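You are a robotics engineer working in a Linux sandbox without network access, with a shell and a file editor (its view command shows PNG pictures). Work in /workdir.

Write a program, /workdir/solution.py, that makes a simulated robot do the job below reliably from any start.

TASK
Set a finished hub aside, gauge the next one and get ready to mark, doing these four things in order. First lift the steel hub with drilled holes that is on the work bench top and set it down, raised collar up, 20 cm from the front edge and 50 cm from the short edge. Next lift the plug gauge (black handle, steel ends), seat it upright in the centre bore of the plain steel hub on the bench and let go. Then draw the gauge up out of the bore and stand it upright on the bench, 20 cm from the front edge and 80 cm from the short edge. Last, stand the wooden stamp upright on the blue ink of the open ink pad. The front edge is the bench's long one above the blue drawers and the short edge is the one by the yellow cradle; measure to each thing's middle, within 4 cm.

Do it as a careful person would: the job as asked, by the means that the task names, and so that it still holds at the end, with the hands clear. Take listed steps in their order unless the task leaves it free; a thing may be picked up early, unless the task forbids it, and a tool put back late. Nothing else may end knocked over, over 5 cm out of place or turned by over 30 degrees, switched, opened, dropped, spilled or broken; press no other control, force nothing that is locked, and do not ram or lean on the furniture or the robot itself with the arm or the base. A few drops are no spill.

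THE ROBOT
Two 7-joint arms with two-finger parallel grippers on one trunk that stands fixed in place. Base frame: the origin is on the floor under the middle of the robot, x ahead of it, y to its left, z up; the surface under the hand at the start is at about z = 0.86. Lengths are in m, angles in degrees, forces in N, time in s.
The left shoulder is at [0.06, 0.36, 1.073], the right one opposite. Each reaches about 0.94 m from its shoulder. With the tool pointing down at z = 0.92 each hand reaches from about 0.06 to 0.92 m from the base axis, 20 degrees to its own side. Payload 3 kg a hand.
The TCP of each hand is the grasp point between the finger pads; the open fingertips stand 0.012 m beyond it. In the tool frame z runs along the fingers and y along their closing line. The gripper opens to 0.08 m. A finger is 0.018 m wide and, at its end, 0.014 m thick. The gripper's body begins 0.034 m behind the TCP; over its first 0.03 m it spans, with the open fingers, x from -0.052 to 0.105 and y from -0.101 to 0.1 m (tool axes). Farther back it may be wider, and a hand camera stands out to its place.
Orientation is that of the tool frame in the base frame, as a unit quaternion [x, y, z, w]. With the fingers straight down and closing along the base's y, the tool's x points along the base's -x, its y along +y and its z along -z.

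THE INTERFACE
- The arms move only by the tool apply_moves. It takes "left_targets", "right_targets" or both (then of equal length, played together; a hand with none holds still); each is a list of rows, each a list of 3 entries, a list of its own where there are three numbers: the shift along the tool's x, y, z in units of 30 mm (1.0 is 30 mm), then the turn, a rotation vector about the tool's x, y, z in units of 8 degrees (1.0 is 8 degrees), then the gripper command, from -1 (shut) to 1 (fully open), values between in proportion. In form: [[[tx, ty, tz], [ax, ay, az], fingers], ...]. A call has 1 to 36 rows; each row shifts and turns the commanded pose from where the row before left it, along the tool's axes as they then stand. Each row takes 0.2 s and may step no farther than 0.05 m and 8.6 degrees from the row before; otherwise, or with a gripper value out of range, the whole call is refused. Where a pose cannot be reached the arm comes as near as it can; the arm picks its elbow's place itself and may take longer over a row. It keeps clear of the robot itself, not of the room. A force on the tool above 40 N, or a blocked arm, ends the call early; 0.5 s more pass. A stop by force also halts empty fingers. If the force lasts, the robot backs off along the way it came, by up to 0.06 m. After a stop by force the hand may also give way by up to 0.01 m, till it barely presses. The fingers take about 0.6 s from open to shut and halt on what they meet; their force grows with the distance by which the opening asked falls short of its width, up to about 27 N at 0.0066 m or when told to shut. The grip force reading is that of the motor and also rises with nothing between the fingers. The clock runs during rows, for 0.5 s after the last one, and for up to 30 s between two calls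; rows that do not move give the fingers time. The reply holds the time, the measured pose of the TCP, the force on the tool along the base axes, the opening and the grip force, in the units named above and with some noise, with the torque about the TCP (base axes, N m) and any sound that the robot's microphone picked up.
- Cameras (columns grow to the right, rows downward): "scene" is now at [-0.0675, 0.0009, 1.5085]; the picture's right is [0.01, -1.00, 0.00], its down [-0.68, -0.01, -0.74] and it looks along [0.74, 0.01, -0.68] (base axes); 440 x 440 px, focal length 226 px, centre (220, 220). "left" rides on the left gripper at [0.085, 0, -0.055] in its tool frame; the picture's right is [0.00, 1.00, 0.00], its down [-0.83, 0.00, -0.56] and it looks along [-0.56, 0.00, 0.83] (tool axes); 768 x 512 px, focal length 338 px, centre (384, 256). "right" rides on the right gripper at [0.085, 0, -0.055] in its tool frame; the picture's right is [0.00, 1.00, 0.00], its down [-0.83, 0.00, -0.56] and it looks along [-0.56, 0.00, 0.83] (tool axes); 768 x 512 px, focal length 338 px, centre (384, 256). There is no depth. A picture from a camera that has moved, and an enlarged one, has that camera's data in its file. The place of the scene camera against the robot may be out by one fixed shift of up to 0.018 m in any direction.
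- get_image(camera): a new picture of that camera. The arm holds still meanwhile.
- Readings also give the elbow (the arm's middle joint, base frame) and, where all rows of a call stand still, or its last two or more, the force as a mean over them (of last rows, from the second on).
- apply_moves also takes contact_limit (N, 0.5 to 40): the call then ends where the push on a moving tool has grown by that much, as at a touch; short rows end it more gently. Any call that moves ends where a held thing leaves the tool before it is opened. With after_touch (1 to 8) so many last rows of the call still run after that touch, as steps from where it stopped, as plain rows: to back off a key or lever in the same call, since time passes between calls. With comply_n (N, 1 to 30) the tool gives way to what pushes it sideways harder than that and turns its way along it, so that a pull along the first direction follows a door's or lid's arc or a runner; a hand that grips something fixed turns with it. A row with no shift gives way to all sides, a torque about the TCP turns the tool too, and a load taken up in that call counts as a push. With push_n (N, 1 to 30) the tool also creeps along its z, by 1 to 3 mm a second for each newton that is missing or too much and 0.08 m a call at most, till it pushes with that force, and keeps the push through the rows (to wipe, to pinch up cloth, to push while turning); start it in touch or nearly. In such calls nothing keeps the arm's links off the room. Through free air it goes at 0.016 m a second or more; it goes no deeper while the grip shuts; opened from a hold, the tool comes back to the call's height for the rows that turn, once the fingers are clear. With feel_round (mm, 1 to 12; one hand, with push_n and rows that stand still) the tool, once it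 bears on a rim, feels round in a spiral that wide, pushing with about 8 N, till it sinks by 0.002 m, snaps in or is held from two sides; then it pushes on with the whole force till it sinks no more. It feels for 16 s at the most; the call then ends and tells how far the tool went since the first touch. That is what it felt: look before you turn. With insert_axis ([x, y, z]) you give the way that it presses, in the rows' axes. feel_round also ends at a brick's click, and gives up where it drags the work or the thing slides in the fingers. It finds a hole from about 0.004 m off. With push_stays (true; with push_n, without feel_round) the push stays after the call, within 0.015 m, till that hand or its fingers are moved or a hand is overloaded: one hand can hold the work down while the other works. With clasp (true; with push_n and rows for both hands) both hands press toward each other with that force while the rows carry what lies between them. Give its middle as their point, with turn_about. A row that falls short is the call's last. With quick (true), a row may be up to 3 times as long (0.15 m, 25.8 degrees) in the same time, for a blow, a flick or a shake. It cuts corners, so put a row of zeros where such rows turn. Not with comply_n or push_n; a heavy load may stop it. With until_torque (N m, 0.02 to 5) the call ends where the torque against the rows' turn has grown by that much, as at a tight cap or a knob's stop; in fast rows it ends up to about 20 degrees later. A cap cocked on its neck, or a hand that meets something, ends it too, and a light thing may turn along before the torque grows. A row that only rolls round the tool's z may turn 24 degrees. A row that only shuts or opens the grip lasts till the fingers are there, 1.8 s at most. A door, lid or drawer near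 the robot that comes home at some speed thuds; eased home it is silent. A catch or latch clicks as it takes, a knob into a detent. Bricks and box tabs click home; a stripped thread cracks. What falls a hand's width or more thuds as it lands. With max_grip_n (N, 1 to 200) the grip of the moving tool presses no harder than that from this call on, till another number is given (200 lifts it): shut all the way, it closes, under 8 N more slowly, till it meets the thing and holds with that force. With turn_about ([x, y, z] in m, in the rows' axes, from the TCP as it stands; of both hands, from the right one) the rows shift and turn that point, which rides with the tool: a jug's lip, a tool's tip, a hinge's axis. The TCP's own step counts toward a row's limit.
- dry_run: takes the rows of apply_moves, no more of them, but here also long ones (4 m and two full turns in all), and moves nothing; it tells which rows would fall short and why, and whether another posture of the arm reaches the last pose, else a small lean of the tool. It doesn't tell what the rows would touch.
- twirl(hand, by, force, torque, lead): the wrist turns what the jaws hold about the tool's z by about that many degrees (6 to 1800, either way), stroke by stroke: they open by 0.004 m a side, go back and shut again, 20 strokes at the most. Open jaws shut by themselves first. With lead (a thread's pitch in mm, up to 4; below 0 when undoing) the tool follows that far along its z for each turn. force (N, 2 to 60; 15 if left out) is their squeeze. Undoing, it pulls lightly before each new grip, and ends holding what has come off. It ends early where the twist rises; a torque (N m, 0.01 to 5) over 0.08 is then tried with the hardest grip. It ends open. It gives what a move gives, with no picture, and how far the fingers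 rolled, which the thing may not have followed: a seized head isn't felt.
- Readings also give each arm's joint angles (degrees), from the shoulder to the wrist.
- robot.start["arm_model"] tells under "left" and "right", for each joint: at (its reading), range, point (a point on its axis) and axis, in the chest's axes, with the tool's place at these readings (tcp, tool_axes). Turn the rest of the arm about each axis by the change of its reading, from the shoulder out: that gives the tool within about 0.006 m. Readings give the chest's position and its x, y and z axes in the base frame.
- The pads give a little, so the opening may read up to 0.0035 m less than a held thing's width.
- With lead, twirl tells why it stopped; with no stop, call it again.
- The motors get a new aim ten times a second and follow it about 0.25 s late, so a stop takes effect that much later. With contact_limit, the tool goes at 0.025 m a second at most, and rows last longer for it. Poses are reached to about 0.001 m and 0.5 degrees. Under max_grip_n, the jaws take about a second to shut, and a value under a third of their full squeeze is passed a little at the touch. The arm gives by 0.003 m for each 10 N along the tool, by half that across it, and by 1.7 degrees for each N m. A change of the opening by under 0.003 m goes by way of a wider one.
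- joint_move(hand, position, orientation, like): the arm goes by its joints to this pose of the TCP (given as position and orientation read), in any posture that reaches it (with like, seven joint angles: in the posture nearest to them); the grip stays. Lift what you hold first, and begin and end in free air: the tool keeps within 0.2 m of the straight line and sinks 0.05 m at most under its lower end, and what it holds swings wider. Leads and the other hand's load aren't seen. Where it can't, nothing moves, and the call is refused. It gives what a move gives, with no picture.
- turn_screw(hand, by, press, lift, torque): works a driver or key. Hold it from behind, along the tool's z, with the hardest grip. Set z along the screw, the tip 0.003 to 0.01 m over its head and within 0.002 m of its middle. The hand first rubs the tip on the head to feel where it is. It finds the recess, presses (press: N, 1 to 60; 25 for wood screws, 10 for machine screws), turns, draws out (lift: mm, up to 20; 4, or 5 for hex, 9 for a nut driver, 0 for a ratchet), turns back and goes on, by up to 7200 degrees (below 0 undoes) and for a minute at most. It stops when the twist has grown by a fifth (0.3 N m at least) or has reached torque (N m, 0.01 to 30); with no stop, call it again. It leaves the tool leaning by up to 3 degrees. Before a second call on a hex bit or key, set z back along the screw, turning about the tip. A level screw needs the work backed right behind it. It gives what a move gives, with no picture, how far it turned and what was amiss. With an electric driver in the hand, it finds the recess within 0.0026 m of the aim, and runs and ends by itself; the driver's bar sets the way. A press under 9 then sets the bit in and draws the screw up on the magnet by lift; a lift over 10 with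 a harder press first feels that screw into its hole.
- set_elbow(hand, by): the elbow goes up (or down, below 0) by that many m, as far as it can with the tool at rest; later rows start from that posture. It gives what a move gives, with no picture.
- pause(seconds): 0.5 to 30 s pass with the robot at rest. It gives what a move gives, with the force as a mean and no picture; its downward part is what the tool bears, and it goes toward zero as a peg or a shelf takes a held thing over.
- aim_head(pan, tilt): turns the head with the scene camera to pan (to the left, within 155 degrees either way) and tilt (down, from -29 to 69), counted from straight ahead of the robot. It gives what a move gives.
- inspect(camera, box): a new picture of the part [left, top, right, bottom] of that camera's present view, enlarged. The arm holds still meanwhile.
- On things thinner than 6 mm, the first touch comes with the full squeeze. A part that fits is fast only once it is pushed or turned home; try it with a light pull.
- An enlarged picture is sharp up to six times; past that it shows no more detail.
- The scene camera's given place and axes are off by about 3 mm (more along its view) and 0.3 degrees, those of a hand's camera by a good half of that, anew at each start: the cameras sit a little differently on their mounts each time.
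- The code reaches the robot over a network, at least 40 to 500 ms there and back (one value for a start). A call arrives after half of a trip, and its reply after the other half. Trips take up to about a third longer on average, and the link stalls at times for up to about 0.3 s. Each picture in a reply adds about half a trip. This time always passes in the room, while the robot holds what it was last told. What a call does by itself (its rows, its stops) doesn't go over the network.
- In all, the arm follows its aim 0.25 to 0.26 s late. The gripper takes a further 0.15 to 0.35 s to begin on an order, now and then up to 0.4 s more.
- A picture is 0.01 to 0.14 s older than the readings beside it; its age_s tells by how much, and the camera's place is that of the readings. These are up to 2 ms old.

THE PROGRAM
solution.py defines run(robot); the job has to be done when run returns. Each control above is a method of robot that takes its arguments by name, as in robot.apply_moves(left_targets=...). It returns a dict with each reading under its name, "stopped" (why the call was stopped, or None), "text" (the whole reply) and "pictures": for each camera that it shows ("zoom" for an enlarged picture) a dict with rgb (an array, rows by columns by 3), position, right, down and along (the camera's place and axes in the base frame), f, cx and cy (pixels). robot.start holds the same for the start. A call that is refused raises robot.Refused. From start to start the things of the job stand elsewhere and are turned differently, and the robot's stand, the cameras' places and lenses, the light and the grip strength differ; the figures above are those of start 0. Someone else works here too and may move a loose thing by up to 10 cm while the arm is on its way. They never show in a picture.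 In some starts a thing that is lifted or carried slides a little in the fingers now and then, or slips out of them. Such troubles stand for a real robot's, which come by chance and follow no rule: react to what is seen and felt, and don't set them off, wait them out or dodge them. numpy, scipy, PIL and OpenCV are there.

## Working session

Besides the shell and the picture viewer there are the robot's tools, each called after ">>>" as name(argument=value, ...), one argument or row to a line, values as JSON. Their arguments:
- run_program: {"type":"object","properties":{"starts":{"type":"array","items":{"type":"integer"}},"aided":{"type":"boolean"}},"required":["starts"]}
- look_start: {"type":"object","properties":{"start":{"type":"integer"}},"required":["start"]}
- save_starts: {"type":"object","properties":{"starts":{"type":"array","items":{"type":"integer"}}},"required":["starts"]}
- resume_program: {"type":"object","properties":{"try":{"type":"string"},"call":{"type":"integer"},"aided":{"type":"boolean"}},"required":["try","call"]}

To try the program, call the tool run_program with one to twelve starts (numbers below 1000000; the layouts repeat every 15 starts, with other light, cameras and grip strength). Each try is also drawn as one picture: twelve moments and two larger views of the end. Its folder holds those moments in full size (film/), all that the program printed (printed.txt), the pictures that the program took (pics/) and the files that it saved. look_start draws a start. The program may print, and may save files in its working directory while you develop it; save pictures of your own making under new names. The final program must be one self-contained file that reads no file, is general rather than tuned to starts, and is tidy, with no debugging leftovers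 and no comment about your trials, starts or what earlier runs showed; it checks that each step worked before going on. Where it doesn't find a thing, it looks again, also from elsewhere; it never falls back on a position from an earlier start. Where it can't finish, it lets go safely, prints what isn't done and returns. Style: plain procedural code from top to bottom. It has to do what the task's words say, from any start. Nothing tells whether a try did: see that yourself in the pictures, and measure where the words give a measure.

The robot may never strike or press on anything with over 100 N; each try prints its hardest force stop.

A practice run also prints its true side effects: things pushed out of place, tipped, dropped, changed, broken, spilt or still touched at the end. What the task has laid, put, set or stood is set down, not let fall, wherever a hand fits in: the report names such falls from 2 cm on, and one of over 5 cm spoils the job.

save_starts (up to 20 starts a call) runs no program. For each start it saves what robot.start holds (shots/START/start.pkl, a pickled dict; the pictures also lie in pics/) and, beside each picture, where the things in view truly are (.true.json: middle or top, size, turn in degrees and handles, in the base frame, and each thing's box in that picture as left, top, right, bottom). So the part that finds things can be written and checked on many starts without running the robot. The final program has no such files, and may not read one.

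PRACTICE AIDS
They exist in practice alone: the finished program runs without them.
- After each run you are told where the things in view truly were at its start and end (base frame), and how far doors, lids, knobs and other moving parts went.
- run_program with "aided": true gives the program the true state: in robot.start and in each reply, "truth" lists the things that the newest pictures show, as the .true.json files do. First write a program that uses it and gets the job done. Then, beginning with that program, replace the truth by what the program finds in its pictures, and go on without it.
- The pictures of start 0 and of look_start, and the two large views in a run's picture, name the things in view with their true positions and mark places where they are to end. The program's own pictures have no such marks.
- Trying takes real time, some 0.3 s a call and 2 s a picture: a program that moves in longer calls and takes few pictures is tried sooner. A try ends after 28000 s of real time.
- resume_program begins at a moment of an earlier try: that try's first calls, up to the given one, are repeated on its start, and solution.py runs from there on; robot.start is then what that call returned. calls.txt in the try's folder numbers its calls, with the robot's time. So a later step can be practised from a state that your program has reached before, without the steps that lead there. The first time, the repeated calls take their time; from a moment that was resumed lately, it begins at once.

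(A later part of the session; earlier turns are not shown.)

```bash
cd /workdir && cat src/p1_pictures.py src/p2_find.py src/p3_map.py
```

```text
# ---------------------------------------------------------------- pictures

def project(view, points):
    offset = points - view["position"]
    scale = view["f"] / np.maximum(offset @ view["along"], 1e-3)
    return np.stack([view["cx"] - 0.5 + scale * (offset @ view["right"]),
                     view["cy"] - 0.5 + scale * (offset @ view["down"])], -1)


def rays(view, pixels):
    """Directions through pixels, scaled to unit depth."""
    return (view["along"] + (pixels[..., :1] + 0.5 - view["cx"]) / view["f"] * view["right"]
            + (pixels[..., 1:] + 0.5 - view["cy"]) / view["f"] * view["down"])


def at_height(view, pixels, height):
    """Where the rays through pixels meet a level plane that high above the bench."""
    ray = rays(view, np.asarray(pixels, float))
    drop = BENCH_Z + height - view["position"][2]
    return view["position"] + ray * drop / np.minimum(ray[..., 2:], -1e-3)


def sample(view, image, points):
    """Values of an image of this view at 3D points; zero outside the picture."""
    pixels = np.clip(project(view, points), -1e4, 1e4).astype(np.float32)
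    values = cv2.remap(np.asarray(image, np.float32), pixels.reshape(-1, pixels.shape[-2], 2), None, cv2.INTER_LINEAR)
    return values.reshape(pixels.shape[:-1] + image.shape[2:])


def silhouette(view, hulls):
    mask = np.zeros(view["rgb"].shape[:2], np.uint8)
    for points in hulls:
        pixels = np.round(np.clip(project(view, points), -4000, 4000) * 16).astype(np.int32)
        cv2.fillConvexPoly(mask, cv2.convexHull(pixels), 1, shift=4)
    return mask


def finger_hulls(pose, gap):
    hulls = []
    for side in (1, -1):
        pad = box_corners((-0.011, 0.011), (gap / 2 - 0.003, gap / 2 + 0.017), (-0.008, 0.013))
        shank = np.vstack([box_corners((-0.011, 0.011), (gap / 2 + 0.006, gap / 2 + 0.018), (-0.004,)),
                           box_corners((-0.014, 0.014), (gap / 2 + 0.004, gap / 2 + 0.046), (-0.045,))])
        hulls += [pose[0] + (part * (1, side, 1)) @ pose[1].T for part in (pad, shank)]
    return hulls


def camera_axes(picture):
    return Rotation.from_matrix(np.column_stack([picture[k] for k in ("right", "down", "along")])).as_matrix()


def new_lens(picture, pose):
    """How a hand camera is said to sit on its tool, with no corrections yet."""
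    return {"place": pose[1].T @ (picture["position"] - pose[0]), "axes": pose[1].T @ camera_axes(picture),
            "shift": np.zeros(3), "gain": np.ones(3)}


def make_view(picture, gap, lens):
    """A hand camera's picture with its place and colours corrected and the fingers masked."""
    rotation = camera_axes(picture) @ lens["axes"].T
    view = dict(picture, picture=picture, gap=gap, pose=(picture["position"] - rotation @ lens["place"], rotation))
    view["position"] = picture["position"] + rotation @ lens["shift"]
    view["image"] = picture["rgb"].astype(np.float32) * lens["gain"].astype(np.float32)
    view["free"] = 1 - silhouette(view, finger_hulls(view["pose"], gap)).astype(np.float32)
    return view


def level_grid(xs, ys, height):
    return np.stack(np.broadcast_arrays(xs[:, None], ys[None, :], BENCH_Z + height), -1)


def calibrate_lens(views, lens):
    """Colour gains that make the bench mid grey, and the camera's offset from its given place.

    The offset is found from the borders between the black pads and the grey fingers.
    """
    first = views[0]
    bench = level_grid(np.arange(0.42, 0.85, 0.01), np.arange(-0.5, 0.55, 0.01), 0.0)
    colours = np.vstack([sample(view, view["image"], bench)[sample(view, view["free"], bench) > 0.99]
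                         for view in views])
    gain = 128 / np.maximum(np.median(colours, 0), 10)

    grey = cv2.GaussianBlur(np.median([view["image"].mean(2) for view in views], 0), (0, 0), 1.0)
    run = np.linspace(0.12, 0.88, 12)[:, None]
    corner = np.array([0.009, first["gap"] / 2 + 0.0092, -0.005])
    border = np.vstack([corner + run * (0, 0, 0.0155), corner + run * (-0.018, 0, 0)])
    position, rotation = first["pose"]

    def contrast(shifts):
        total = 0
        for side, outward in itertools.product((1, -1), (1, -1)):
            points = (border + (0, outward * 0.0005, 0)) * (1, side, 1) - shifts[:, None]
            total = total + outward * sample(first, grey, position + points @ rotation.T).mean(1)
        return total

    shift, _ = best_on_grid(contrast, np.zeros(3), [0.005] * 3, (17, 7, 7))
    return {"gain": lens["gain"] * gain, "shift": lens["shift"] + shift}


def edge_field(view, blur):
    """Per pixel, the direction of the edge as a doubled angle, weighted by its soft strength."""
    key = ("edges", blur)
    if key not in view:
        brightness_and_tint = np.array([[1 / 3, 1 / 3, 1 / 3], [2, -4, 2]], np.float32)
        image = cv2.GaussianBlur(view["image"] @ brightness_and_tint.T, (0, 0), blur)
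        gx = cv2.Sobel(image, cv2.CV_32F, 1, 0, scale=blur / 8)
        gy = cv2.Sobel(image, cv2.CV_32F, 0, 1, scale=blur / 8)
        xx, yy, xy = (gx * gx).sum(2), (gy * gy).sum(2), (gx * gy).sum(2)
        strength = np.sqrt(xx + yy) + 1e-3
        weight = view["free"] / (strength * (strength + 6))
        view[key] = np.dstack([(xx - yy) * weight, 2 * xy * weight])
    return view[key]


def edge_support(view, blur, points, tangents):
    """How well the picture shows an edge at each 3D point that runs along its tangent."""
    run = unit(project(view, points + 0.001 * tangents) - project(view, points))
    field = sample(view, edge_field(view, blur), points)
    return -(field[..., 0] * (run[..., 0] ** 2 - run[..., 1] ** 2)
             + field[..., 1] * 2 * run[..., 0] * run[..., 1])


def hidden_by(cylinder, points, eye):
    radius, bottom, top = cylinder
    ray = eye - points
    a = np.maximum((ray[..., :2] ** 2).sum(-1), 1e-12)
    b = (ray[..., :2] * points[..., :2]).sum(-1)
    c = (points[..., :2] ** 2).sum(-1) - (radius - 0.0005) ** 2
    root = np.sqrt(np.maximum(b * b - a * c, 0))
    rise = np.where(np.abs(ray[..., 2]) < 1e-9, 1e-9, ray[..., 2])
    ends = np.sort([(bottom + 0.0005 - points[..., 2]) / rise, (top - 0.0005 - points[..., 2]) / rise], 0)
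    enter = np.maximum(np.maximum((-b - root) / a, ends[0]), 0)
    return np.minimum(np.minimum((-b + root) / a, ends[1]), 1) > enter + 1e-6


def outline(cylinders, eye, rings=()):
    """Visible edge points and their tangents of a stack of cylinders, in its own frame."""
    points, tangents = [], []
    for radius, height in [(c[0], z) for c in cylinders for z in c[1:]] + list(rings):
        ring = circle(radius, height, int(np.clip(radius * 1800, 16, 72)))
        points.append(ring)
        tangents.append(unit(np.cross(UP, ring)))
    for radius, bottom, top in cylinders:
        distance = np.hypot(*eye[:2])
        if distance > radius * 1.5:
            for side in (1, -1):
                flank = radius * heading(bearing(eye) + side * np.degrees(np.arccos(radius / distance)))
                heights = np.arange(bottom + 0.002, top, 0.004)
                points.append(flank + heights[:, None] * UP)
                tangents.append(np.tile(UP, (len(heights), 1)))
    points, tangents = np.vstack(points), np.vstack(tangents)
    seen = ~np.any([hidden_by(cylinder, points, eye) for cylinder in cylinders], 0)
    return points[seen], tangents[seen]


def colour_masks(view):
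    """Masks of the colours by which the things are known."""
    if "masks" not in view:
        image = cv2.GaussianBlur(view["image"], (0, 0), 0.7)
        hue, saturation, value = cv2.split(cv2.cvtColor(image / 255, cv2.COLOR_RGB2HSV))
        chroma = saturation * value
        masks = {
            "green": (hue > 95) & (hue < 165) & (saturation > 0.3) & (chroma > 0.08),
            "red": ((hue > 335) | (hue < 14)) & (saturation > 0.4) & (chroma > 0.08),
            "blue": (hue > 205) & (hue < 245) & (saturation > 0.33) & (chroma > 0.15),
            "wood": (hue > 14) & (hue < 42) & (saturation > 0.22) & (saturation < 0.8) & (chroma > 0.09),
            "black": (value < 0.28) & (chroma < 0.1),
            "steel": (saturation < 0.3) & ((image @ (0.5, -1, 0.5) > 4.5 * value) | (view["rgb"].max(2) > 250)),
        }
        for colour in ("green", "red"):
            masks["near " + colour] = ndimage.maximum_filter(masks[colour], 3)
        view["masks"] = {name: mask & (view["free"] > 0) for name, mask in masks.items()}
    return view["masks"]


def blobs(mask, least):
    """Middles and pixel lists of the connected patches of a mask."""
    count, labels, stats, middles = cv2.connectedComponentsWithStats(mask.astype(np.uint8))
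    return [(middles[i], np.argwhere(labels == i)[:, ::-1].astype(float))
            for i in range(1, count) if stats[i, cv2.CC_STAT_AREA] >= least]


# ---------------------------------------------------------------- finding things

def top_down(view, xs, ys, height):
    """The view redrawn as if from straight above; rows run along x and columns along y."""
    grid = level_grid(xs, ys, height)
    ahead = (grid - view["position"]) @ view["along"] > 0.02
    free = cv2.erode((sample(view, view["free"], grid) > 0.99) * ahead.astype(np.float32), np.ones((7, 7)))
    return {"image": sample(view, view["image"], grid), "free": free}


def edge_strength(views, starts, run, lengths, outward):
    """Median change of colour across each of some parallel lines on the bench top."""
    points = starts[:, None] + lengths[None, :, None] * run
    changes = []
    for view in views:
        inner, outer = (sample(view, view["image"], points + side * 0.003 * outward) for side in (-1, 1))
        seen = np.all([sample(view, view["free"], points + side * 0.003 * outward) > 0.99 for side in (-1, 1)], 0)
        changes.append(np.where(seen, np.abs(inner - outer).max(-1), np.nan))
    changes = np.hstack(changes)
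    return np.array([np.nanmedian(row) if np.isfinite(row).sum() > 20 else 0.0 for row in changes])


def first_edge(strength):
    """Index of the first strong peak, or None."""
    strong = np.flatnonzero(strength > max(12.0, 0.4 * strength.max()))
    return None if len(strong) == 0 else strong[0] + int(np.argmax(strength[strong[0]:strong[0] + 6]))


def find_bench(views):
    """The corner between the front and the short edge, with the directions into the bench."""
    best = None
    steps = np.arange(0.0, 0.5, 0.002)
    for skew in np.arange(-12, 12.1, 0.75):
        inward, leftward = heading(skew), heading(skew + 90)
        starts = on_bench((0.6, 0.0)) - steps[:, None] * inward
        strength = edge_strength(views, starts, leftward, np.arange(-0.5, 0.65, 0.01), inward)
        index = first_edge(strength)
        if index is not None and (best is None or strength[index] > best[0]):
            best = (strength[index], starts[index], inward, leftward)
    if best is None:
        return None
    _, front, inward, leftward = best
    starts = front + np.arange(0.45, 1.15, 0.002)[:, None] * leftward
    index = first_edge(edge_strength(views, starts, inward, np.arange(0.01, 0.25, 0.004), leftward))
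    return None if index is None else {"corner": starts[index], "inward": inward, "rightward": -leftward}


def bench_point(bench, from_front, from_short):
    return bench["corner"] + from_front * bench["inward"] + from_short * bench["rightward"]


def over_bench(bench, points, margin=0.0):
    offset = points - bench["corner"]
    deep, along = offset @ bench["inward"], offset @ bench["rightward"]
    return (deep > margin) & (deep < 0.85 - margin) & (along > margin) & (along < 1.6 - margin)


def fit_outline(views, cylinders, origin, span, rotation=np.eye(3), rings=()):
    """Slide a round thing level until its outline lies on the pictures' edges."""
    distance = min(np.linalg.norm(view["position"] - origin) / view["f"] for view in views)
    for reach, counts in ((span, (13,)), (span / 4, (7, 7))):
        blur = float(np.clip(np.round(reach / 8 / distance), 1, 4))
        models = [outline(cylinders, rotation.T @ (view["position"] - origin), rings) for view in views]

        def score(places):
            places = np.column_stack([places, np.full(len(places), origin[2])])[:, None]
            return sum(edge_support(view, blur, places + points @ rotation.T, tangents @ rotation.T).mean(1)
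                       for view, (points, tangents) in zip(views, models))

        place, total = best_on_grid(score, origin[:2], [reach] * 2, counts)
        origin = np.array([*place, origin[2]])
    return origin, total / len(views)


def showing(views, points, share=0.5):
    """The views in which at least that share of the points is in sight."""
    return [view for view in views if sample(view, view["free"], points[None]).mean() >= share]


def ring_response(plan, radius, cell):
    reach = int(radius / cell) + 3
    rows, columns = np.mgrid[-reach:reach + 1, -reach:reach + 1]
    weight = np.exp(-0.5 * (np.hypot(rows, columns) - radius / cell) ** 2)
    doubled = 2 * np.arctan2(rows, columns)
    field = edge_field(plan, 1.0)
    return sum(cv2.filter2D(field[..., i], -1, (weight * wave(doubled) / weight.sum()).astype(np.float32),
                            borderType=cv2.BORDER_CONSTANT) for i, wave in enumerate((np.cos, np.sin)))


def fit_holes(views, centre):
    """Fit the drilled hub's pattern of holes near a centre; gives the centre and how clear it is."""
    rims = [(circle(radius, 0.0, int(radius * 900)), distance * heading(angle + quarter))
            for radius, distance, angle in HUB_HOLES for quarter in range(0, 360, 90)]
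    points = np.vstack([rim + place for rim, place in rims])
    tangents = unit(np.cross(UP, np.vstack([rim for rim, _ in rims])))
    scale = min(np.linalg.norm(view["position"] - centre) / view["f"] for view in views)
    blur = float(np.clip(np.round(0.001 / scale), 1, 2))

    def score(grid):
        turns = Rotation.from_euler("z", grid[:, 2:], degrees=True).as_matrix().transpose(0, 2, 1)
        places = np.column_stack([grid[:, :2], np.full(len(grid), BENCH_Z + 0.014)])[:, None]
        return np.mean([edge_support(view, blur, places + points @ turns, tangents @ turns).mean(1)
                        for view in views], 0)

    grid = box_corners(*(np.arange(-0.008, 0.009, 0.004) + c for c in centre[:2]), np.arange(0, 90, 3))
    best, value = best_on_grid(score, grid[np.argmax(score(grid))], (0.004, 0.004, 3), (5, 5, 5, 5))
    return on_bench(best), value


def find_hubs(views, middle, reach):
    """Hubs that lie collar up within reach of a point, the clearest first."""
    cell = 0.003
    xs, ys = (np.arange(m - reach - 0.11, m + reach + 0.11, cell) for m in middle[:2])
    responses = []
    for view in views:
        flange, collar = top_down(view, xs, ys, HUB[0][2]), top_down(view, xs, ys, HUB[1][2])
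        responses.append(ring_response(flange, HUB[0][0], cell) * 0.5
                         + ring_response(collar, HUB[1][0], cell) * 0.25
                         + ring_response(collar, BORE_RADIUS + 0.001, cell) * 0.25)
    response = np.sort(responses, 0)[-3:].mean(0)
< truncated lines 304-396 >
...igin, "rotation": rotation, "floors": [tuple(rests[rest, :2])], "score": score}
    return best


def stamp_hulls(origin, rotation):
    x, y, z = STAMP_BASE
    rings = [circle(radius, height, 14) for radius, height in STAMP_KNOB]
    parts = [box_corners((-x, x), (-y, y), (0.005, z)), np.vstack(rings[:2]), np.vstack(rings[1:3]),
             np.vstack(rings[2:])]
    return [origin + part @ rotation.T for part in parts]


def window(view, point, size):
    """The wood mask of a view cut down to a square round a point."""
    half = int(size * view["f"] / max((point - view["position"]) @ view["along"], 0.05))
    height, width = view["free"].shape
    left, top = np.clip(project(view, point).astype(int) - half, 0, (width - 2, height - 2))
    part = np.s_[top:top + 2 * half, left:left + 2 * half]
    return dict(view, rgb=view["rgb"][part], free=view["free"][part], wood=colour_masks(view)["wood"][part],
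                cx=view["cx"] - left, cy=view["cy"] - top)


def stamp_overlap(windows, origin, rotation):
    """How well a stamp in this pose covers the wood colour. Its long sides may bear a label."""
    x, y, z = STAMP_BASE
    rubber = origin + box_corners((0.001 - x, x - 0.001), (0.001 - y, y - 0.001), (0.0, 0.005)) @ rotation.T
    hulls, shares = stamp_hulls(origin, rotation), []
    for part in windows:
        eye = rotation.T @ (part["position"] - origin)
        label = origin + box_corners((0.004 - x, x - 0.004), (np.copysign(y, eye[1]),), (0.005, z - 0.001)) @ rotation.T
        drawn = silhouette(part, hulls) * part["free"] * (1 - silhouette(part, [rubber] if eye[2] < 0 else []))
        counted = np.maximum(drawn * (1 - silhouette(part, [label] if abs(eye[1]) > y else [])), part["wood"])
        shares.append((drawn * part["wood"]).sum() / (counted.sum() + 1))
    return float(np.mean(shares))


def climb(score, start, steps, rounds=5):
    """Maximise a score by trying one step at a time, with ever shorter steps."""
    best, steps = np.array(start, float), np.array(steps, float)
    value = score(best)
    while rounds:
        trials = [best + side * step for step in np.diag(steps) for side in (1, -1)]
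        values = [score(trial) for trial in trials]
        if max(values) > value:
            best, value = trials[int(np.argmax(values))], max(values)
        else:
            steps, rounds = steps / 2, rounds - 1
    return best, value


def stamp_pose(rest, floor, middle, yaw):
    """Pose of the stamp from the way it rests, its middle on the bench and its turn."""
    foot, top = floor
    slope = np.degrees((top - foot) / 0.05)
    lean, height = {"upright": (np.eye(3), 0.0), "on side": (turn((1, 0, 0), 88 - slope), STAMP_BASE[1]),
                    "on end": (turn((0, 1, 0), 107 - slope), 0.034)}[rest]
    rotation = turn(UP, yaw) @ lean
    return on_bench(np.asarray(middle[:2]) - 0.035 * rotation[:2, 2], height + foot), rotation


def find_stamp(views, middle, reach, floors):
    """The stamp, standing or lying, within reach of a point; its outline is fitted to wood colour."""
    rests = [("upright", floor, 180, 0.05 - 2 * floor[0]) for floor in floors if floor[0] == floor[1]]
    rests += [(rest, floor, 360, -sum(floor)) for rest in ("on side", "on end") for floor in floors]
    best, tried = None, []
    for view in views:
        wood = cv2.morphologyEx(colour_masks(view)["wood"].astype(np.uint8), cv2.MORPH_CLOSE, np.ones((5, 5)))
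        for pixel, patch in blobs(wood, 60):
            spot = at_height(view, pixel, floors[0][0] + 0.028)
            scale = (spot - view["position"]) @ view["along"] / view["f"]
            if (flat_distance(spot, middle) > reach + 0.02 or not 0.0006 < len(patch) * scale ** 2 < 0.007
                    or np.ptp(patch, axis=0).max() * scale > 0.15
                    or any(flat_distance(spot, other) < 0.02 for other in tried)):
                continue
            tried.append(spot)
            usable = showing(views, spot + circle(0.025, 0.0, 8), 0.7) or [view]
            usable = sorted(usable, key=lambda v: np.linalg.norm(v["position"] - spot))[:6]
            windows = [window(other, spot, 0.085) for other in usable]
            guesses = (spot, at_height(view, pixel, floors[0][0] + 0.014))
            for rest, floor, yaws, favour in rests:
                def score(x):
                    return stamp_overlap(windows, *stamp_pose(rest, floor, x[:2], x[2])) + favour

                starts = sorted(([x, y, yaw] for x, y, _ in guesses for yaw in range(0, yaws, 30)), key=score)[-3:]
                if score(starts[-1]) < 0.3:
                    continue
                x, value = max((climb(score, x, (0.008, 0.008, 16)) for x in starts), key=lambda fit: fit[1])
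                if value > (best["score"] if best else 0.6):
                    origin, rotation = stamp_pose(rest, floor, x[:2], x[2])
                    best = {"origin": origin, "rotation": rotation, "floors": [floor], "score": value}
    return best


def find_ink(views, middle, reach):
    """The blue ink within reach of a point; the x axis of its rotation is its long side."""
    half = np.array(INK_SIZE) / 2
    run = np.linspace(-0.9, 0.9, 12)
    border = np.vstack([np.column_stack(pair) for side in (np.ones(12), -np.ones(12))
                        for pair in ((run, side), (side, run))])
    across = np.where(np.abs(border) == 1, border, 0)
    probes = [np.column_stack([border * half + depth * across, np.zeros(len(border))])
              for depth in (-0.006, -0.002, 0.002, 0.006)]
    best, tried = None, []
    for view in views:
        for _, patch in blobs(colour_masks(view)["blue"], 150):
            centre, size, _ = cv2.minAreaRect(at_height(view, patch, INK_HEIGHT)[:, :2].astype(np.float32))
            if (flat_distance(centre, middle) > reach + 0.03 or not 0.035 < max(size) < 0.125
                    or any(flat_distance(centre, other) < 0.015 for other in tried)):
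                continue
            tried.append(centre)
            usable = showing(views, on_bench(centre, INK_HEIGHT) + circle(0.04, 0.0, 12), 0.7) or [view]
            fields = [np.where(colour_masks(other)["blue"], other["free"], -other["free"]) for other in usable]

            def score(grid):
                turns = Rotation.from_euler("z", grid[:, 2:], degrees=True).as_matrix().transpose(0, 2, 1)
                places = np.column_stack([grid[:, :2], np.full(len(grid), BENCH_Z + INK_HEIGHT)])[:, None]
                return np.mean([side * sample(other, field, places + probe @ turns).mean(1)
                                for other, field in zip(usable, fields)
                                for side, probe in zip((1, 1, -1, -1), probes)], 0)

            grid = box_corners(*(np.arange(-0.036, 0.037, 0.006) + c for c in centre), np.arange(0, 180, 10))
            x, value = best_on_grid(score, grid[np.argmax(score(grid))], (0.006, 0.006, 8), (5, 5, 5, 5))
            if value > (best["score"] if best else 0.35):
                best = {"origin": on_bench(x, INK_HEIGHT), "rotation": turn(UP, x[2]), "score": value}
    return best


def gauge_hulls(origin, rotation, grow=0.0):
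    return [origin + np.vstack([circle(radius + grow, height, 16) for height in (bottom - grow, top + grow)])
            @ rotation.T for radius, bottom, top in GAUGE]


def fit_held_gauge(view, origin, rotation):
    """The pose of the gauge between the fingers, where it may have slid down or swung.

    One view tells a slight swing poorly, so the known axis is kept unless it is clearly wrong.
    """
    axis, closing = rotation[:, 2], view["pose"][1][:, 1]
    ahead, length = unit(np.cross(closing, axis)), 0.13
    top = origin + length * axis

    def poses(grid):
        """Each row holds the shifts ahead, along the axis and aside, and the plug's swing ahead."""
        turns = Rotation.from_rotvec(np.outer(grid[:, 3], np.cross(ahead, axis)) / length)
        return (top + grid[:, :3] @ np.array([ahead, axis, closing]) + turns.apply(origin - top),
                turns.as_matrix() @ rotation)

    def scorer(near, blur):
        eye = near[1].T @ (view["position"] - near[0])
        points, tangents = outline(GAUGE, eye, GAUGE_BANDS)
        round_parts = (np.abs(tangents[:, 2]) < 0.5) | (np.hypot(*points[:, :2].T) > 0.02) | (blur > 2)
        points, tangents = points[round_parts], tangents[round_parts]
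        facing = np.array([0.011 * heading(bearing(eye) + side) for side in (-50, -25, 0, 25, 50)])
        rings = [(cv2.GaussianBlur(np.float32(colour_masks(view)[colour]), (0, 0), blur), facing + height * UP)
                 for colour, height in GAUGE_RINGS]

        def score(grid):
            origins, rotations = poses(grid)
            origins, rotations = origins[:, None], rotations.transpose(0, 2, 1)
            colours = sum(sample(view, mask, origins + ring @ rotations).mean(1) for mask, ring in rings)
            edges = edge_support(view, blur, origins + points @ rotations, tangents @ rotations).mean(1)
            return edges + 0.06 * blur * colours
        return score

    fits = []
    for swing_span in (0.0, 0.039):
        grid = box_corners(np.arange(-0.009, 0.01, 0.003), np.arange(-0.022, 0.007, 0.002), (0.0,),
                           np.arange(-swing_span, swing_span + 0.001, 0.003))
        best = grid[np.argmax(scorer((origin, rotation), 3.0)(grid))]
        for blur, span in ((2.0, 0.003), (1.0, 0.002), (1.0, 0.001)):
            near = [part[0] for part in poses(best[None])]
            best, value = best_on_grid(scorer(near, blur), best, (span, span, span / 2, min(span, swing_span)), (7, 5))
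        fits.append((best, value))
    best, value = fits[1] if fits[1][1] > 1.05 * fits[0][1] else fits[0]
    return tuple(part[0] for part in poses(best[None])), value


def fit_held_stamp(view, origin, rotation):
    """The pose of the stamp between the fingers, where it may have slid down or turned.

    The sides of its base bear a label, so they count neither for nor against a pose.
    """
    tcp, axes = view["pose"]
    part = window(view, origin + 0.035 * rotation[:, 2], 0.08)
    x, y, z = STAMP_BASE
    top = box_corners((0.001 - x, x - 0.001), (0.003 - y, y - 0.003), (z,))

    def pose(x):
        swung = turn(axes[:, 1], x[0]) @ turn(rotation[:, 2], x[1])
        return tcp + swung @ (origin - tcp + 0.001 * x[2] * rotation[:, 2]), swung @ rotation

    def score(x):
        place, turned = pose(x)
        hulls = stamp_hulls(place, turned)
        core = silhouette(part, [place + top @ turned.T] + hulls[1:]) * part["free"]
        stray = part["wood"] * (1 - silhouette(part, hulls))
        return (core * part["wood"]).sum() / (core.sum() + stray.sum() + 1) - 0.002 * np.abs(x).sum()

    start = max(box_corners(range(-40, 41, 8), (0,), (0, -5, -10)), key=score)
    best, value = climb(score, start, (4, 6, 2), 4)
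    return pose(best if value > score(np.zeros(3)) + 0.05 else np.zeros(3)), value

# ---------------------------------------------------------------- obstacles

CELL = 0.01
MAP_LOW = np.array([0.0, -1.0, BENCH_Z])
MAP_SHAPE = (140, 220, 60)


def stereo_points(reference, others):
    """3D points of the textured parts of a view, by a sweep of depths against other views."""
    def blurred(image):
        return cv2.blur(image, (7, 7))

    def detail(view):
        grey = cv2.GaussianBlur(view["image"].mean(2), (0, 0), 0.8)
        return grey - cv2.GaussianBlur(grey, (0, 0), 6)

    height, width = reference["free"].shape
    pixels = np.dstack(np.meshgrid(np.arange(width), np.arange(height))).astype(float)
    pattern = detail(reference)
    mean = blurred(pattern)
    variance = np.maximum(blurred(pattern * pattern) - mean * mean, 0)
    layers = [np.dstack([detail(view), view["free"]]) for view in others]
    corners = pixels[[0, 0, -1, -1], [0, -1, -1, 0]]
    inverse_depths = np.arange(0.2, 4.2, 0.025)
    best, choice = np.full((height, width), -1.0, np.float32), np.zeros((height, width), np.float32)
    for inverse in inverse_depths:
        plane = reference["position"] + rays(reference, corners) / inverse
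        match = np.ones((height, width), np.float32)
        for view, layer in zip(others, layers):
            warp = cv2.getPerspectiveTransform(corners.astype(np.float32), project(view, plane).astype(np.float32))
            other, free = cv2.split(cv2.warpPerspective(layer, warp, (width, height),
                                                        flags=cv2.INTER_LINEAR | cv2.WARP_INVERSE_MAP))
            other_mean = blurred(other)
            spread = variance + blurred(other * other) - other_mean * other_mean
            match = np.minimum(match, free * 2 * (blurred(pattern * other) - mean * other_mean) / (spread + 2))
        better = match > best
        best[better], choice[better] = match[better], inverse
    levels = np.where((best > 0.75) & (variance > 8) & (reference["free"] > 0), choice * 40, 0).astype(np.int16)
    cv2.filterSpeckles(levels, 0, 60, 1)
    good = levels > 0
    return reference["position"] + rays(reference, pixels[good]) / choice[good][:, None]


def confirmed(points, reference, witnesses):
    """The points whose colour most of the witness views that see them agree on."""
    points = points[(points[:, 2] > BENCH_Z + 0.015) & (points[:, 0] < MAP_LOW[0] + MAP_SHAPE[0] * CELL)]
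    points = points[:len(points) // 100 * 100].reshape(-1, 100, 3)
    if len(points) == 0:
        return np.zeros((0, 3))
    colour = sample(reference, reference["image"], points)
    votes = 0
    for view in witnesses:
        alike = np.abs(sample(view, view["image"], points) - colour).max(-1) < 40
        votes = votes + np.where(alike, 1, -1) * (sample(view, view["free"], points) > 0.99)
    return points[votes >= 0]


def height_map(points, known):
    """Heights of what stands on the bench, without the things that the known spheres cover."""
    for x, y, z, radius in known:
        beside = np.hypot(points[:, 0] - x, points[:, 1] - y) > radius + 0.026
        points = points[beside | (points[:, 2] > z + radius + 0.05)]
    cells = np.floor((points - MAP_LOW) / CELL).astype(int)
    cells = cells[np.all((cells >= (0, 0, 2)) & (cells < MAP_SHAPE), 1)]
    counts = np.zeros(MAP_SHAPE, np.float32)
    np.add.at(counts, tuple(cells.T), 1)
    solid = (counts >= 2) & (ndimage.uniform_filter(counts, 3) * 27 >= 30)
    labels, count = ndimage.label(ndimage.binary_dilation(solid, np.ones((3, 3, 7))))
    grounded = np.isin(np.arange(count + 1), labels[:, :, :3])
    large = np.bincount(labels[solid], minlength=count + 1) >= 60
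    solid &= (grounded | large)[labels]
    return (solid * np.arange(1, MAP_SHAPE[2] + 1)).max(2) * CELL


def distance_field(heights):
    solid = np.arange(MAP_SHAPE[2]) * CELL < heights[:, :, None] - 1e-6
    if not solid.any():
        return np.ones(MAP_SHAPE, np.float32)
    return (ndimage.distance_transform_edt(~solid) * CELL - CELL / 2).astype(np.float32)
```

>>> run_program(
  starts=[112,113,114,115,116,117,118,119],
)

```text
start 112: the program ran to its end; ended at 291 s after 134 calls; force stops 0; side effects: none; picture: runs/063_start112/film.png
truly, at the start (base frame, m): drilled steel hub middle [0.764, 0.398, 0.877], turned 94.0 degrees; work bench top [0.69, -0.3, 0.86], turned -90.0 degrees; bore plug gauge middle [0.535, 0.12, 0.93], turned 132.0 degrees; hub bore top [0.706, -0.068, 0.86], turned -8.0 degrees; rubber stamp middle [0.617, -0.243, 0.899], turned 88.0 degrees; ink pad top [0.475, -0.362, 0.874], turned 35.0 degrees; plain steel hub middle [0.706, -0.068, 0.877], turned 32.0 degrees; small spray bottle trigger middle [0.911, -0.03, 1.04], turned to -0.0 degrees (shut 0.0, open 20.0); ink pad middle [0.454, -0.332, 0.868], turned 35.0 degrees; left bench drawer middle [0.441, 0.2, 0.731], slid to 0.0 (shut 0.0, open 0.34); small spray bottle middle [0.94, -0.04, 0.972], turned -20.0 degrees
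truly, at the end (base frame, m): drilled steel hub middle [0.469, 0.268, 0.877], turned 94.0 degrees; work bench top [0.69, -0.3, 0.86], turned -90.0 degrees; bore plug gauge middle [0.469, -0.029, 0.93], turned 132.0 degrees; hub bore top [0.706, -0.068, 0.86], turned -8.0 degrees; rubber stamp middle [0.476, -0.361, 0.913], turned 33.0 degrees; ink pad top [0.475, -0.362, 0.874], turned 35.0 degrees; ink pad middle [0.454, -0.332, 0.868], turned 35.0 degrees
truly, parts that move: small spray bottle trigger turns from 0 (shut) to 20 (open) degrees: -0 at the start, -0 to -0 on the way, -0 at the end; left bench drawer slides from 0 (shut) to 340 (open) mm: 0 at the start, 0 to 0 on the way, 0 at the end; right bench drawer slides from 0 (shut) to 340 (open) mm: 0 at the start, 0 to 0 on the way, 0 at the end; feeder index button slides from 0 (shut) to 4 (open) mm: -0 at the start, -0 to -0 on the way, -0 at the end
All four steps are done.

start 113: the program ran to its end; ended at 342 s after 133 calls; force stops 0; side effects: none; picture: runs/063_start113/film.png
truly, at the start (base frame, m): drilled steel hub middle [0.728, 0.063, 0.877], turned 118.0 degrees; work bench top [0.74, -0.3, 0.86], turned -90.0 degrees; bore plug gauge middle [0.55, -0.077, 0.93], turned -104.0 degrees; hub bore top [0.733, -0.323, 0.86], turned -164.0 degrees; rubber stamp middle [0.563, -0.15, 0.899], turned 83.0 degrees; ink pad top [0.571, -0.543, 0.874], turned 93.0 degrees; ink pad middle [0.535, -0.545, 0.868], turned 93.0 degrees; small spray bottle trigger middle [0.961, -0.03, 1.04], turned to -0.0 degrees (shut 0.0, open 20.0); plain steel hub middle [0.733, -0.323, 0.877], turned -124.0 degrees; wire brush middle [0.99, 0.22, 0.88], turned -87.0 degrees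; left bench drawer middle [0.491, 0.2, 0.731], slid to 0.0 (shut 0.0, open 0.34)
truly, at the end (base frame, m): drilled steel hub middle [0.52, 0.269, 0.877], turned 119.0 degrees; work bench top [0.74, -0.3, 0.86], turned -90.0 degrees; bore plug gauge middle [0.518, -0.03, 0.93], turned -104.0 degrees; hub bore top [0.733, -0.323, 0.86], turned -164.0 degrees; rubber stamp middle [0.571, -0.545, 0.913], turned 94.0 degrees; ink pad top [0.571, -0.543, 0.874], turned 93.0 degrees; ink pad middle [0.535, -0.545, 0.868], turned 93.0 degrees
truly, parts that move: small spray bottle trigger turns from 0 (shut) to 20 (open) degrees: -0 at the start, -0 to -0 on the way, -0 at the end; left bench drawer slides from 0 (shut) to 340 (open) mm: 0 at the start, 0 to 0 on the way, 0 at the end; right bench drawer slides from 0 (shut) to 340 (open) mm: 0 at the start, 0 to 0 on the way, 0 at the end; fixture clamp switch turns from 0 (shut) to 90 (open) degrees: 0 at the start, 0 to 0 on the way, 0 at the end; main switch turns from 0 (shut) to 90 (open) degrees: 90 at the start, 90 to 90 on the way, 90 at the end
All four steps are done.

start 114: the program ran to its end; ended at 305 s after 134 calls; force stops 0; side effects: none; picture: runs/063_start114/film.png
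truly, at the start (base frame, m): drilled steel hub middle [0.818, 0.273, 0.877], turned -33.0 degrees; work bench top [0.79, -0.2, 0.86], turned -90.0 degrees; bore plug gauge middle [0.74, 0.038, 0.93], turned 148.0 degrees; hub bore top [0.873, -0.152, 0.86], turned 51.0 degrees; rubber stamp middle [0.635, -0.248, 0.899], turned 106.0 degrees; ink pad top [0.506, -0.234, 0.874], turned 106.0 degrees; ink pad middle [0.471, -0.244, 0.868], turned 106.0 degrees; right bench drawer middle [0.541, -0.42, 0.731], slid to 0.0 (shut 0.0, open 0.34); plain steel hub middle [0.873, -0.152, 0.877], turned 91.0 degrees; small spray bottle trigger middle [1.011, 0.07, 1.04], turned to -0.0 degrees (shut 0.0, open 20.0); left bench drawer middle [0.541, 0.3, 0.731], slid to 0.0 (shut 0.0, open 0.34)
truly, at the end (base frame, m): drilled steel hub middle [0.572, 0.367, 0.877], turned -32.0 degrees; work bench top [0.79, -0.2, 0.86], turned -90.0 degrees; bore plug gauge middle [0.572, 0.069, 0.93], turned 146.0 degrees; hub bore top [0.873, -0.152, 0.86], turned 51.0 degrees; rubber stamp middle [0.505, -0.235, 0.913], turned 106.0 degrees; ink pad top [0.506, -0.234, 0.874], turned 106.0 degrees
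truly, parts that move: right bench drawer slides from 0 (shut) to 340 (open) mm: 0 at the start, 0 to 0 on the way, 0 at the end; small spray bottle trigger turns from 0 (shut) to 20 (open) degrees: -0 at the start, -0 to -0 on the way, -0 at the end; left bench drawer slides from 0 (shut) to 340 (open) mm: 0 at the start, 0 to 0 on the way, 0 at the end; feeder index button slides from 0 (shut) to 4 (open) mm: -0 at the start, -0 to -0 on the way, -0 at the end; mark button slides from 0 (shut) to 4 (open) mm: -0 at the start, -0 to -0 on the way, -0 at the end
All four steps are done.

start 115: the program ran to its end; ended at 334 s after 155 calls; force stops 0; side effects: none; picture: runs/063_start115/film.png
truly, at the start (base frame, m): drilled steel hub middle [0.757, 0.254, 0.877], turned -167.0 degrees; work bench top [0.79, -0.2, 0.86], turned -90.0 degrees; bore plug gauge middle [0.969, 0.195, 0.93], turned 55.0 degrees; hub bore top [0.852, -0.2, 0.86], turned -38.0 degrees; rubber stamp middle [0.704, -0.002, 0.899], turned -32.0 degrees; ink pad top [0.556, -0.384, 0.874], turned 100.0 degrees; ink pad middle [0.52, -0.39, 0.868], turned 100.0 degrees; left bench drawer middle [0.541, 0.3, 0.731], slid to 0.0 (shut 0.0, open 0.34); plain steel hub middle [0.852, -0.2, 0.877], turned 2.0 degrees
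truly, at the end (base frame, m): drilled steel hub middle [0.569, 0.366, 0.877], turned -167.0 degrees; work bench top [0.79, -0.2, 0.86], turned -90.0 degrees; bore plug gauge middle [0.57, 0.066, 0.93], turned 54.0 degrees; hub bore top [0.852, -0.2, 0.86], turned -38.0 degrees; rubber stamp middle [0.551, -0.384, 0.913], turned -80.0 degrees; ink pad top [0.556, -0.384, 0.874], turned 100.0 degrees; ink pad middle [0.52, -0.39, 0.868], turned 100.0 degrees
truly, parts that move: left bench drawer slides from 0 (shut) to 340 (open) mm: 0 at the start, 0 to 0 on the way, 0 at the end; small spray bottle trigger turns from 0 (shut) to 20 (open) degrees: -0 at the start, -0 to -0 on the way, -0 at the end; right bench drawer slides from 0 (shut) to 340 (open) mm: 0 at the start, 0 to 0 on the way, 0 at the end; feeder index button slides from 0 (shut) to 4 (open) mm: -0 at the start, -0 to -0 on the way, -0 at the end; mark button slides from 0 (shut) to 4 (open) mm: -0 at the start, -0 to -0 on the way, -0 at the end
All four steps are done.

start 116: the program ran to its end; ended at 356 s after 136 calls; force stops 0; side effects: none; picture: runs/063_start116/film.png
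truly, at the start (base frame, m): drilled steel hub middle [0.691, 0.463, 0.877], turned -105.0 degrees; work bench top [0.69, -0.25, 0.86], turned -90.0 degrees; bore plug gauge middle [0.537, 0.109, 0.93], turned -15.0 degrees; hub bore top [0.762, 0.156, 0.86], turned 135.0 degrees; rubber stamp middle [0.443, -0.08, 0.899], turned -68.0 degrees; ink pad top [0.378, -0.235, 0.874], turned 172.0 degrees; ink pad middle [0.373, -0.271, 0.868], turned 172.0 degrees; plain steel hub middle [0.762, 0.156, 0.877], turned 176.0 degrees; small spray bottle middle [0.94, 0.01, 0.972], turned -20.0 degrees
truly, at the end (base frame, m): drilled steel hub middle [0.471, 0.321, 0.877], turned -103.0 degrees; work bench top [0.69, -0.25, 0.86], turned -90.0 degrees; bore plug gauge middle [0.47, 0.019, 0.93], turned -16.0 degrees; hub bore top [0.762, 0.156, 0.86], turned 136.0 degrees; rubber stamp middle [0.377, -0.236, 0.913], turned -9.0 degrees; ink pad top [0.378, -0.235, 0.874], turned 172.0 degrees; feeder index button middle [0.675, -0.645, 0.93], slid to -0.0 (shut 0.0, open 0.004)
truly, parts that move: feeder index button slides from 0 (shut) to 4 (open) mm: -0 at the start, -0 to -0 on the way, -0 at the end; left bench drawer slides from 0 (shut) to 340 (open) mm: 0 at the start, 0 to 0 on the way, 0 at the end; small spray bottle trigger turns from 0 (shut) to 20 (open) degrees: -0 at the start, -0 to -0 on the way, -0 at the end; right bench drawer slides from 0 (shut) to 340 (open) mm: 0 at the start, 0 to 0 on the way, 0 at the end
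All four steps are done.

start 117: the program ran to its end; ended at 568 s after 244 calls; force stops 0; side effects: none; picture: runs/063_start117/film.png
truly, at the start (base frame, m): drilled steel hub middle [0.724, 0.408, 0.877], turned -34.0 degrees; work bench top [0.74, -0.3, 0.86], turned -90.0 degrees; bore plug gauge middle [0.796, 0.166, 0.93], turned 68.0 degrees; hub bore top [0.783, -0.012, 0.86], turned 62.0 degrees; rubber stamp middle [0.402, -0.105, 0.899], turned -79.0 degrees; ink pad top [0.571, -0.404, 0.874], turned 18.0 degrees; plain steel hub middle [0.783, -0.012, 0.877], turned 102.0 degrees; ink pad middle [0.56, -0.369, 0.868], turned 18.0 degrees; small spray bottle trigger middle [0.961, -0.03, 1.04], turned to -0.0 degrees (shut 0.0, open 20.0); small spray bottle middle [0.99, -0.04, 0.972], turned -20.0 degrees
truly, at the end (base frame, m): drilled steel hub middle [0.521, 0.271, 0.877], turned -34.0 degrees; work bench top [0.74, -0.3, 0.86], turned -90.0 degrees; bore plug gauge middle [0.521, -0.032, 0.93], turned 77.0 degrees; hub bore top [0.783, -0.012, 0.86], turned 62.0 degrees; rubber stamp middle [0.568, -0.403, 0.913], turned -162.0 degrees; ink pad top [0.571, -0.404, 0.874], turned 18.0 degrees
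truly, parts that move: small spray bottle trigger turns from 0 (shut) to 20 (open) degrees: -0 at the start, -0 to -0 on the way, -0 at the end; left bench drawer slides from 0 (shut) to 340 (open) mm: 0 at the start, 0 to 0 on the way, 0 at the end; right bench drawer slides from 0 (shut) to 340 (open) mm: 0 at the start, 0 to 0 on the way, 0 at the end; feeder index button slides from 0 (shut) to 4 (open) mm: -0 at the start, -0 to -0 on the way, -0 at the end; mark button slides from 0 (shut) to 4 (open) mm: -0 at the start, -0 to -0 on the way, -0 at the end
Trying to stand the gauge on the bench: the gauge is not in the fingers
Trying to stand the gauge on the bench: the gauge is not in the fingers
Trying to stand the gauge on the bench: the gauge is not in sight where it was
All four steps are done.

start 118: the program ran to its end; ended at 344 s after 134 calls; force stops 0; side effects: none; picture: runs/063_start118/film.png
truly, at the start (base frame, m): drilled steel hub middle [0.704, 0.16, 0.877], turned 166.0 degrees; work bench top [0.69, -0.25, 0.86], turned -90.0 degrees; bore plug gauge middle [0.606, -0.028, 0.93], turned 167.0 degrees; hub bore top [0.779, -0.257, 0.86], turned -37.0 degrees; rubber stamp middle [0.617, -0.259, 0.899], turned 105.0 degrees; ink pad top [0.362, -0.344, 0.874], turned -74.0 degrees; ink pad middle [0.397, -0.334, 0.868], turned -74.0 degrees; wire brush middle [0.94, 0.27, 0.88], turned -87.0 degrees; plain steel hub middle [0.779, -0.257, 0.877], turned 3.0 degrees; right bench drawer middle [0.441, -0.47, 0.731], slid to 0.0 (shut 0.0, open 0.34)
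truly, at the end (base frame, m): drilled steel hub middle [0.471, 0.318, 0.877], turned 166.0 degrees; work bench top [0.69, -0.25, 0.86], turned -90.0 degrees; bore plug gauge middle [0.469, 0.017, 0.93], turned 167.0 degrees; hub bore top [0.779, -0.257, 0.86], turned -37.0 degrees; rubber stamp middle [0.362, -0.342, 0.913], turned 105.0 degrees; ink pad top [0.362, -0.344, 0.874], turned -74.0 degrees; ink pad middle [0.397, -0.334, 0.868], turned -74.0 degrees; feeder index button middle [0.675, -0.645, 0.93], slid to -0.0 (shut 0.0, open 0.004)
truly, parts that move: right bench drawer slides from 0 (shut) to 340 (open) mm: 0 at the start, 0 to 0 on the way, 0 at the end; feeder index button slides from 0 (shut) to 4 (open) mm: -0 at the start, -0 to -0 on the way, -0 at the end; small spray bottle trigger turns from 0 (shut) to 20 (open) degrees: -0 at the start, -0 to -0 on the way, -0 at the end; left bench drawer slides from 0 (shut) to 340 (open) mm: 0 at the start, 0 to 0 on the way, 0 at the end
All four steps are done.

start 119: the program ran to its end; ended at 325 s after 134 calls; force stops 0; side effects: none; picture: runs/063_start119/film.png
truly, at the start (base frame, m): drilled steel hub middle [0.645, 0.223, 0.877], turned -59.0 degrees; work bench top [0.79, -0.25, 0.86], turned -90.0 degrees; bore plug gauge middle [0.875, 0.076, 0.93], turned -148.0 degrees; hub bore top [0.711, -0.24, 0.86], turned -93.0 degrees; rubber stamp middle [0.513, -0.12, 0.899], turned 54.0 degrees; ink pad top [0.469, -0.401, 0.874], turned 56.0 degrees; plain steel hub middle [0.711, -0.24, 0.877], turned -53.0 degrees; ink pad middle [0.439, -0.381, 0.868], turned 56.0 degrees; left bench drawer middle [0.541, 0.25, 0.731], slid to 0.0 (shut 0.0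, open 0.34)
truly, at the end (base frame, m): drilled steel hub middle [0.566, 0.318, 0.877], turned -59.0 degrees; work bench top [0.79, -0.25, 0.86], turned -90.0 degrees; bore plug gauge middle [0.57, 0.019, 0.93], turned -151.0 degrees; hub bore top [0.711, -0.24, 0.86], turned -93.0 degrees; rubber stamp middle [0.472, -0.403, 0.913], turned 56.0 degrees; ink pad top [0.469, -0.401, 0.874], turned 56.0 degrees; ink pad middle [0.439, -0.381, 0.868], turned 56.0 degrees
truly, parts that move: left bench drawer slides from 0 (shut) to 340 (open) mm: 0 at the start, 0 to 0 on the way, 0 at the end; small spray bottle trigger turns from 0 (shut) to 20 (open) degrees: -0 at the start, -0 to -0 on the way, -0 at the end; right bench drawer slides from 0 (shut) to 340 (open) mm: 0 at the start, 0 to 0 on the way, 0 at the end; feeder index button slides from 0 (shut) to 4 (open) mm: -0 at the start, -0 to -0 on the way, -0 at the end; mark button slides from 0 (shut) to 4 (open) mm: -0 at the start, -0 to -0 on the way, -0 at the end
All four steps are done.
```

```bash
cd /workdir && md5sum solution.py final_v49.py && ls runs/063_start117 runs/063_start117/film && ls runs/063_start117/pics | wc -l && head -5 runs/063_start117/calls.txt | cut -c1-250
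```

```text
cd85265ef1929e0edd0d0900280b3bd8  solution.py
cd85265ef1929e0edd0d0900280b3bd8  final_v49.py
runs/063_start117:
calls.txt
film
film.png
pics
printed.txt
solution.py

runs/063_start117/film:
00_0s.png
01_50s.png
02_77s.png
03_98s.png
04_120s.png
05_147s.png
06_191s.png
07_253s.png
08_329s.png
09_389s.png
10_488s.png
11_568s.png
154
1 3.5 s apply_moves
2 3.5 s get_image
3 3.8 s get_image
4 7.7 s apply_moves
5 7.8 s get_image
```

View /workdir/runs/063_start117/film.png

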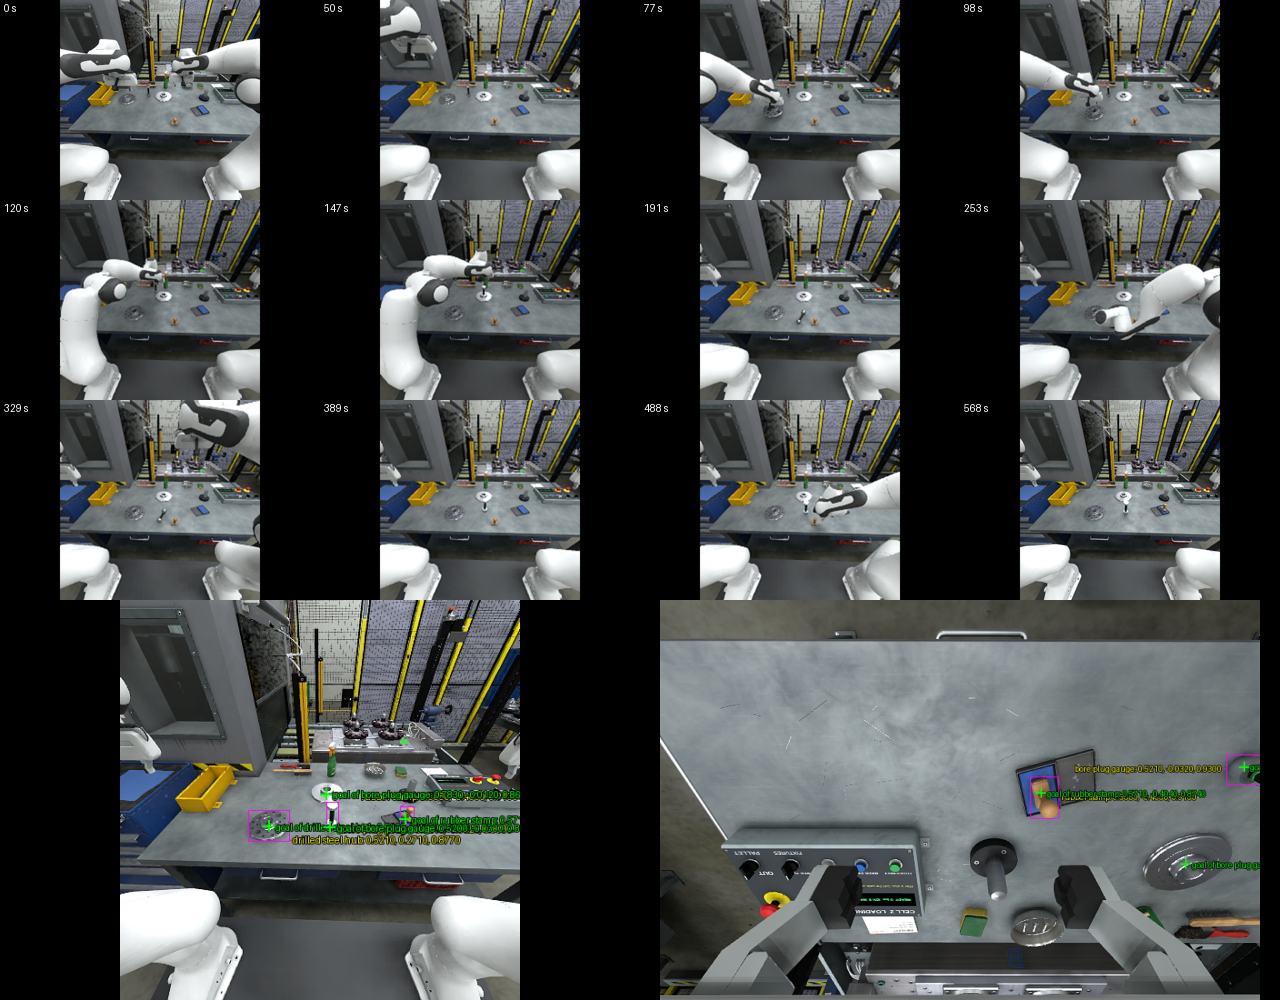

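```bash
cd /workdir && awk '$2>250 && $2<460 {printf "%s:%s:%s ", $1,$2,substr($4,1,5)}' runs/063_start117/calls.txt; echo; ls runs/063_start117/pics | grep png | tr '\n' ' '; cat runs/063_start117/pics/$(ls runs/063_start117/pics | grep json | sed -n 50p) | head -c 600
```

```text
110:250.4:apply 111:250.5:get_i 112:253.0:apply 113:253.1:get_i 114:257.2:apply 115:259.1:apply 116:263.8:apply 117:265.4:pause 118:265.5:dry_r 119:265.6:dry_r 120:265.7:dry_r 121:265.8:dry_r 122:269.0:apply 123:270.4:apply 124:278.3:apply 125:279.5:apply 126:284.1:apply 127:284.2:get_i 128:284.4:get_i 129:288.2:apply 130:288.3:get_i 131:288.5:get_i 132:291.2:apply 133:291.3:get_i 134:291.5:get_i 135:293.6:apply 136:293.7:get_i 137:293.9:get_i 138:296.0:apply 139:296.1:get_i 140:296.3:get_i 141:329.2:apply 142:329.3:dry_r 143:337.1:apply 144:339.3:apply 145:339.4:get_i 146:341.7:apply 147:341.8:get_i 148:345.9:apply 149:347.8:apply 150:354.8:apply 151:354.9:get_i 152:357.6:dry_r 153:359.2:apply 154:360.4:apply 155:361.8:apply 156:366.3:apply 157:367.7:apply 158:368.7:apply 159:368.9:dry_r 160:369.0:dry_r 161:369.1:dry_r 162:369.1:dry_r 163:372.4:apply 164:372.5:get_i 165:380.4:apply 166:383.0:apply 167:388.7:joint 168:392.9:apply 169:393.0:get_i 170:393.1:get_i 171:397.0:apply 172:397.1:get_i 173:397.3:get_i 174:400.0:apply 175:400.1:get_i 176:400.3:get_i 177:402.4:apply 178:402.4:get_i 179:402.7:get_i 180:404.8:apply 181:404.9:get_i 182:405.1:get_i 183:438.9:apply 184:439.1:dry_r 185:443.9:apply 186:444.0:get_i 187:446.1:apply 188:446.2:get_i 189:449.8:apply 190:451.7:apply 191:452.2:dry_r 192:454.2:apply 193:454.3:get_i 194:456.7:apply 195:458.1:apply 
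000_left.png 000_right.png 000_scene.png 002_left.png 003_right.png 006_left.png 007_right.png 009_left.png 010_right.png 013_left.png 014_right.png 016_left.png 017_right.png 022_left.png 025_left.png 048_left.png 054_left.png 056_left.png 065_left.png 082_left.png 085_left.png 088_left.png 097_left.png 112_left.png 113_right.png 115_left.png 116_right.png 119_left.png 120_right.png 122_left.png 123_right.png 125_left.png 126_right.png 132_right.png 135_right.png 151_left.png 152_right.png 154_left.png 155_right.png 157_left.png 158_right.png 160_left.png 161_right.png 163_left.png 164_right.png 170_right.png 172_right.png 177_right.png 191_right.png 197_left.png 198_right.png 200_left.png 201_right.png 203_left.png 204_right.png 206_left.png 207_right.png 209_left.png 210_right.png 215_left.png 217_left.png 222_left.png 234_left.png 238_right.png 241_right.png 246_right.png 258_right.png 261_left.png 262_right.png 264_left.png 265_right.png 267_left.png 268_right.png 270_left.png 271_right.png 273_left.png 274_right.png {"position": [0.3075, 0.5578, 1.3208], "right": [0.0, 1.0, -0.0], "down": [0.9244, -0.0, 0.3814], "along": [0.3814, -0.0, -0.9244], "f": 338.4, "cx": 384.0, "cy": 256.0, "age_s": 0.014}
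```

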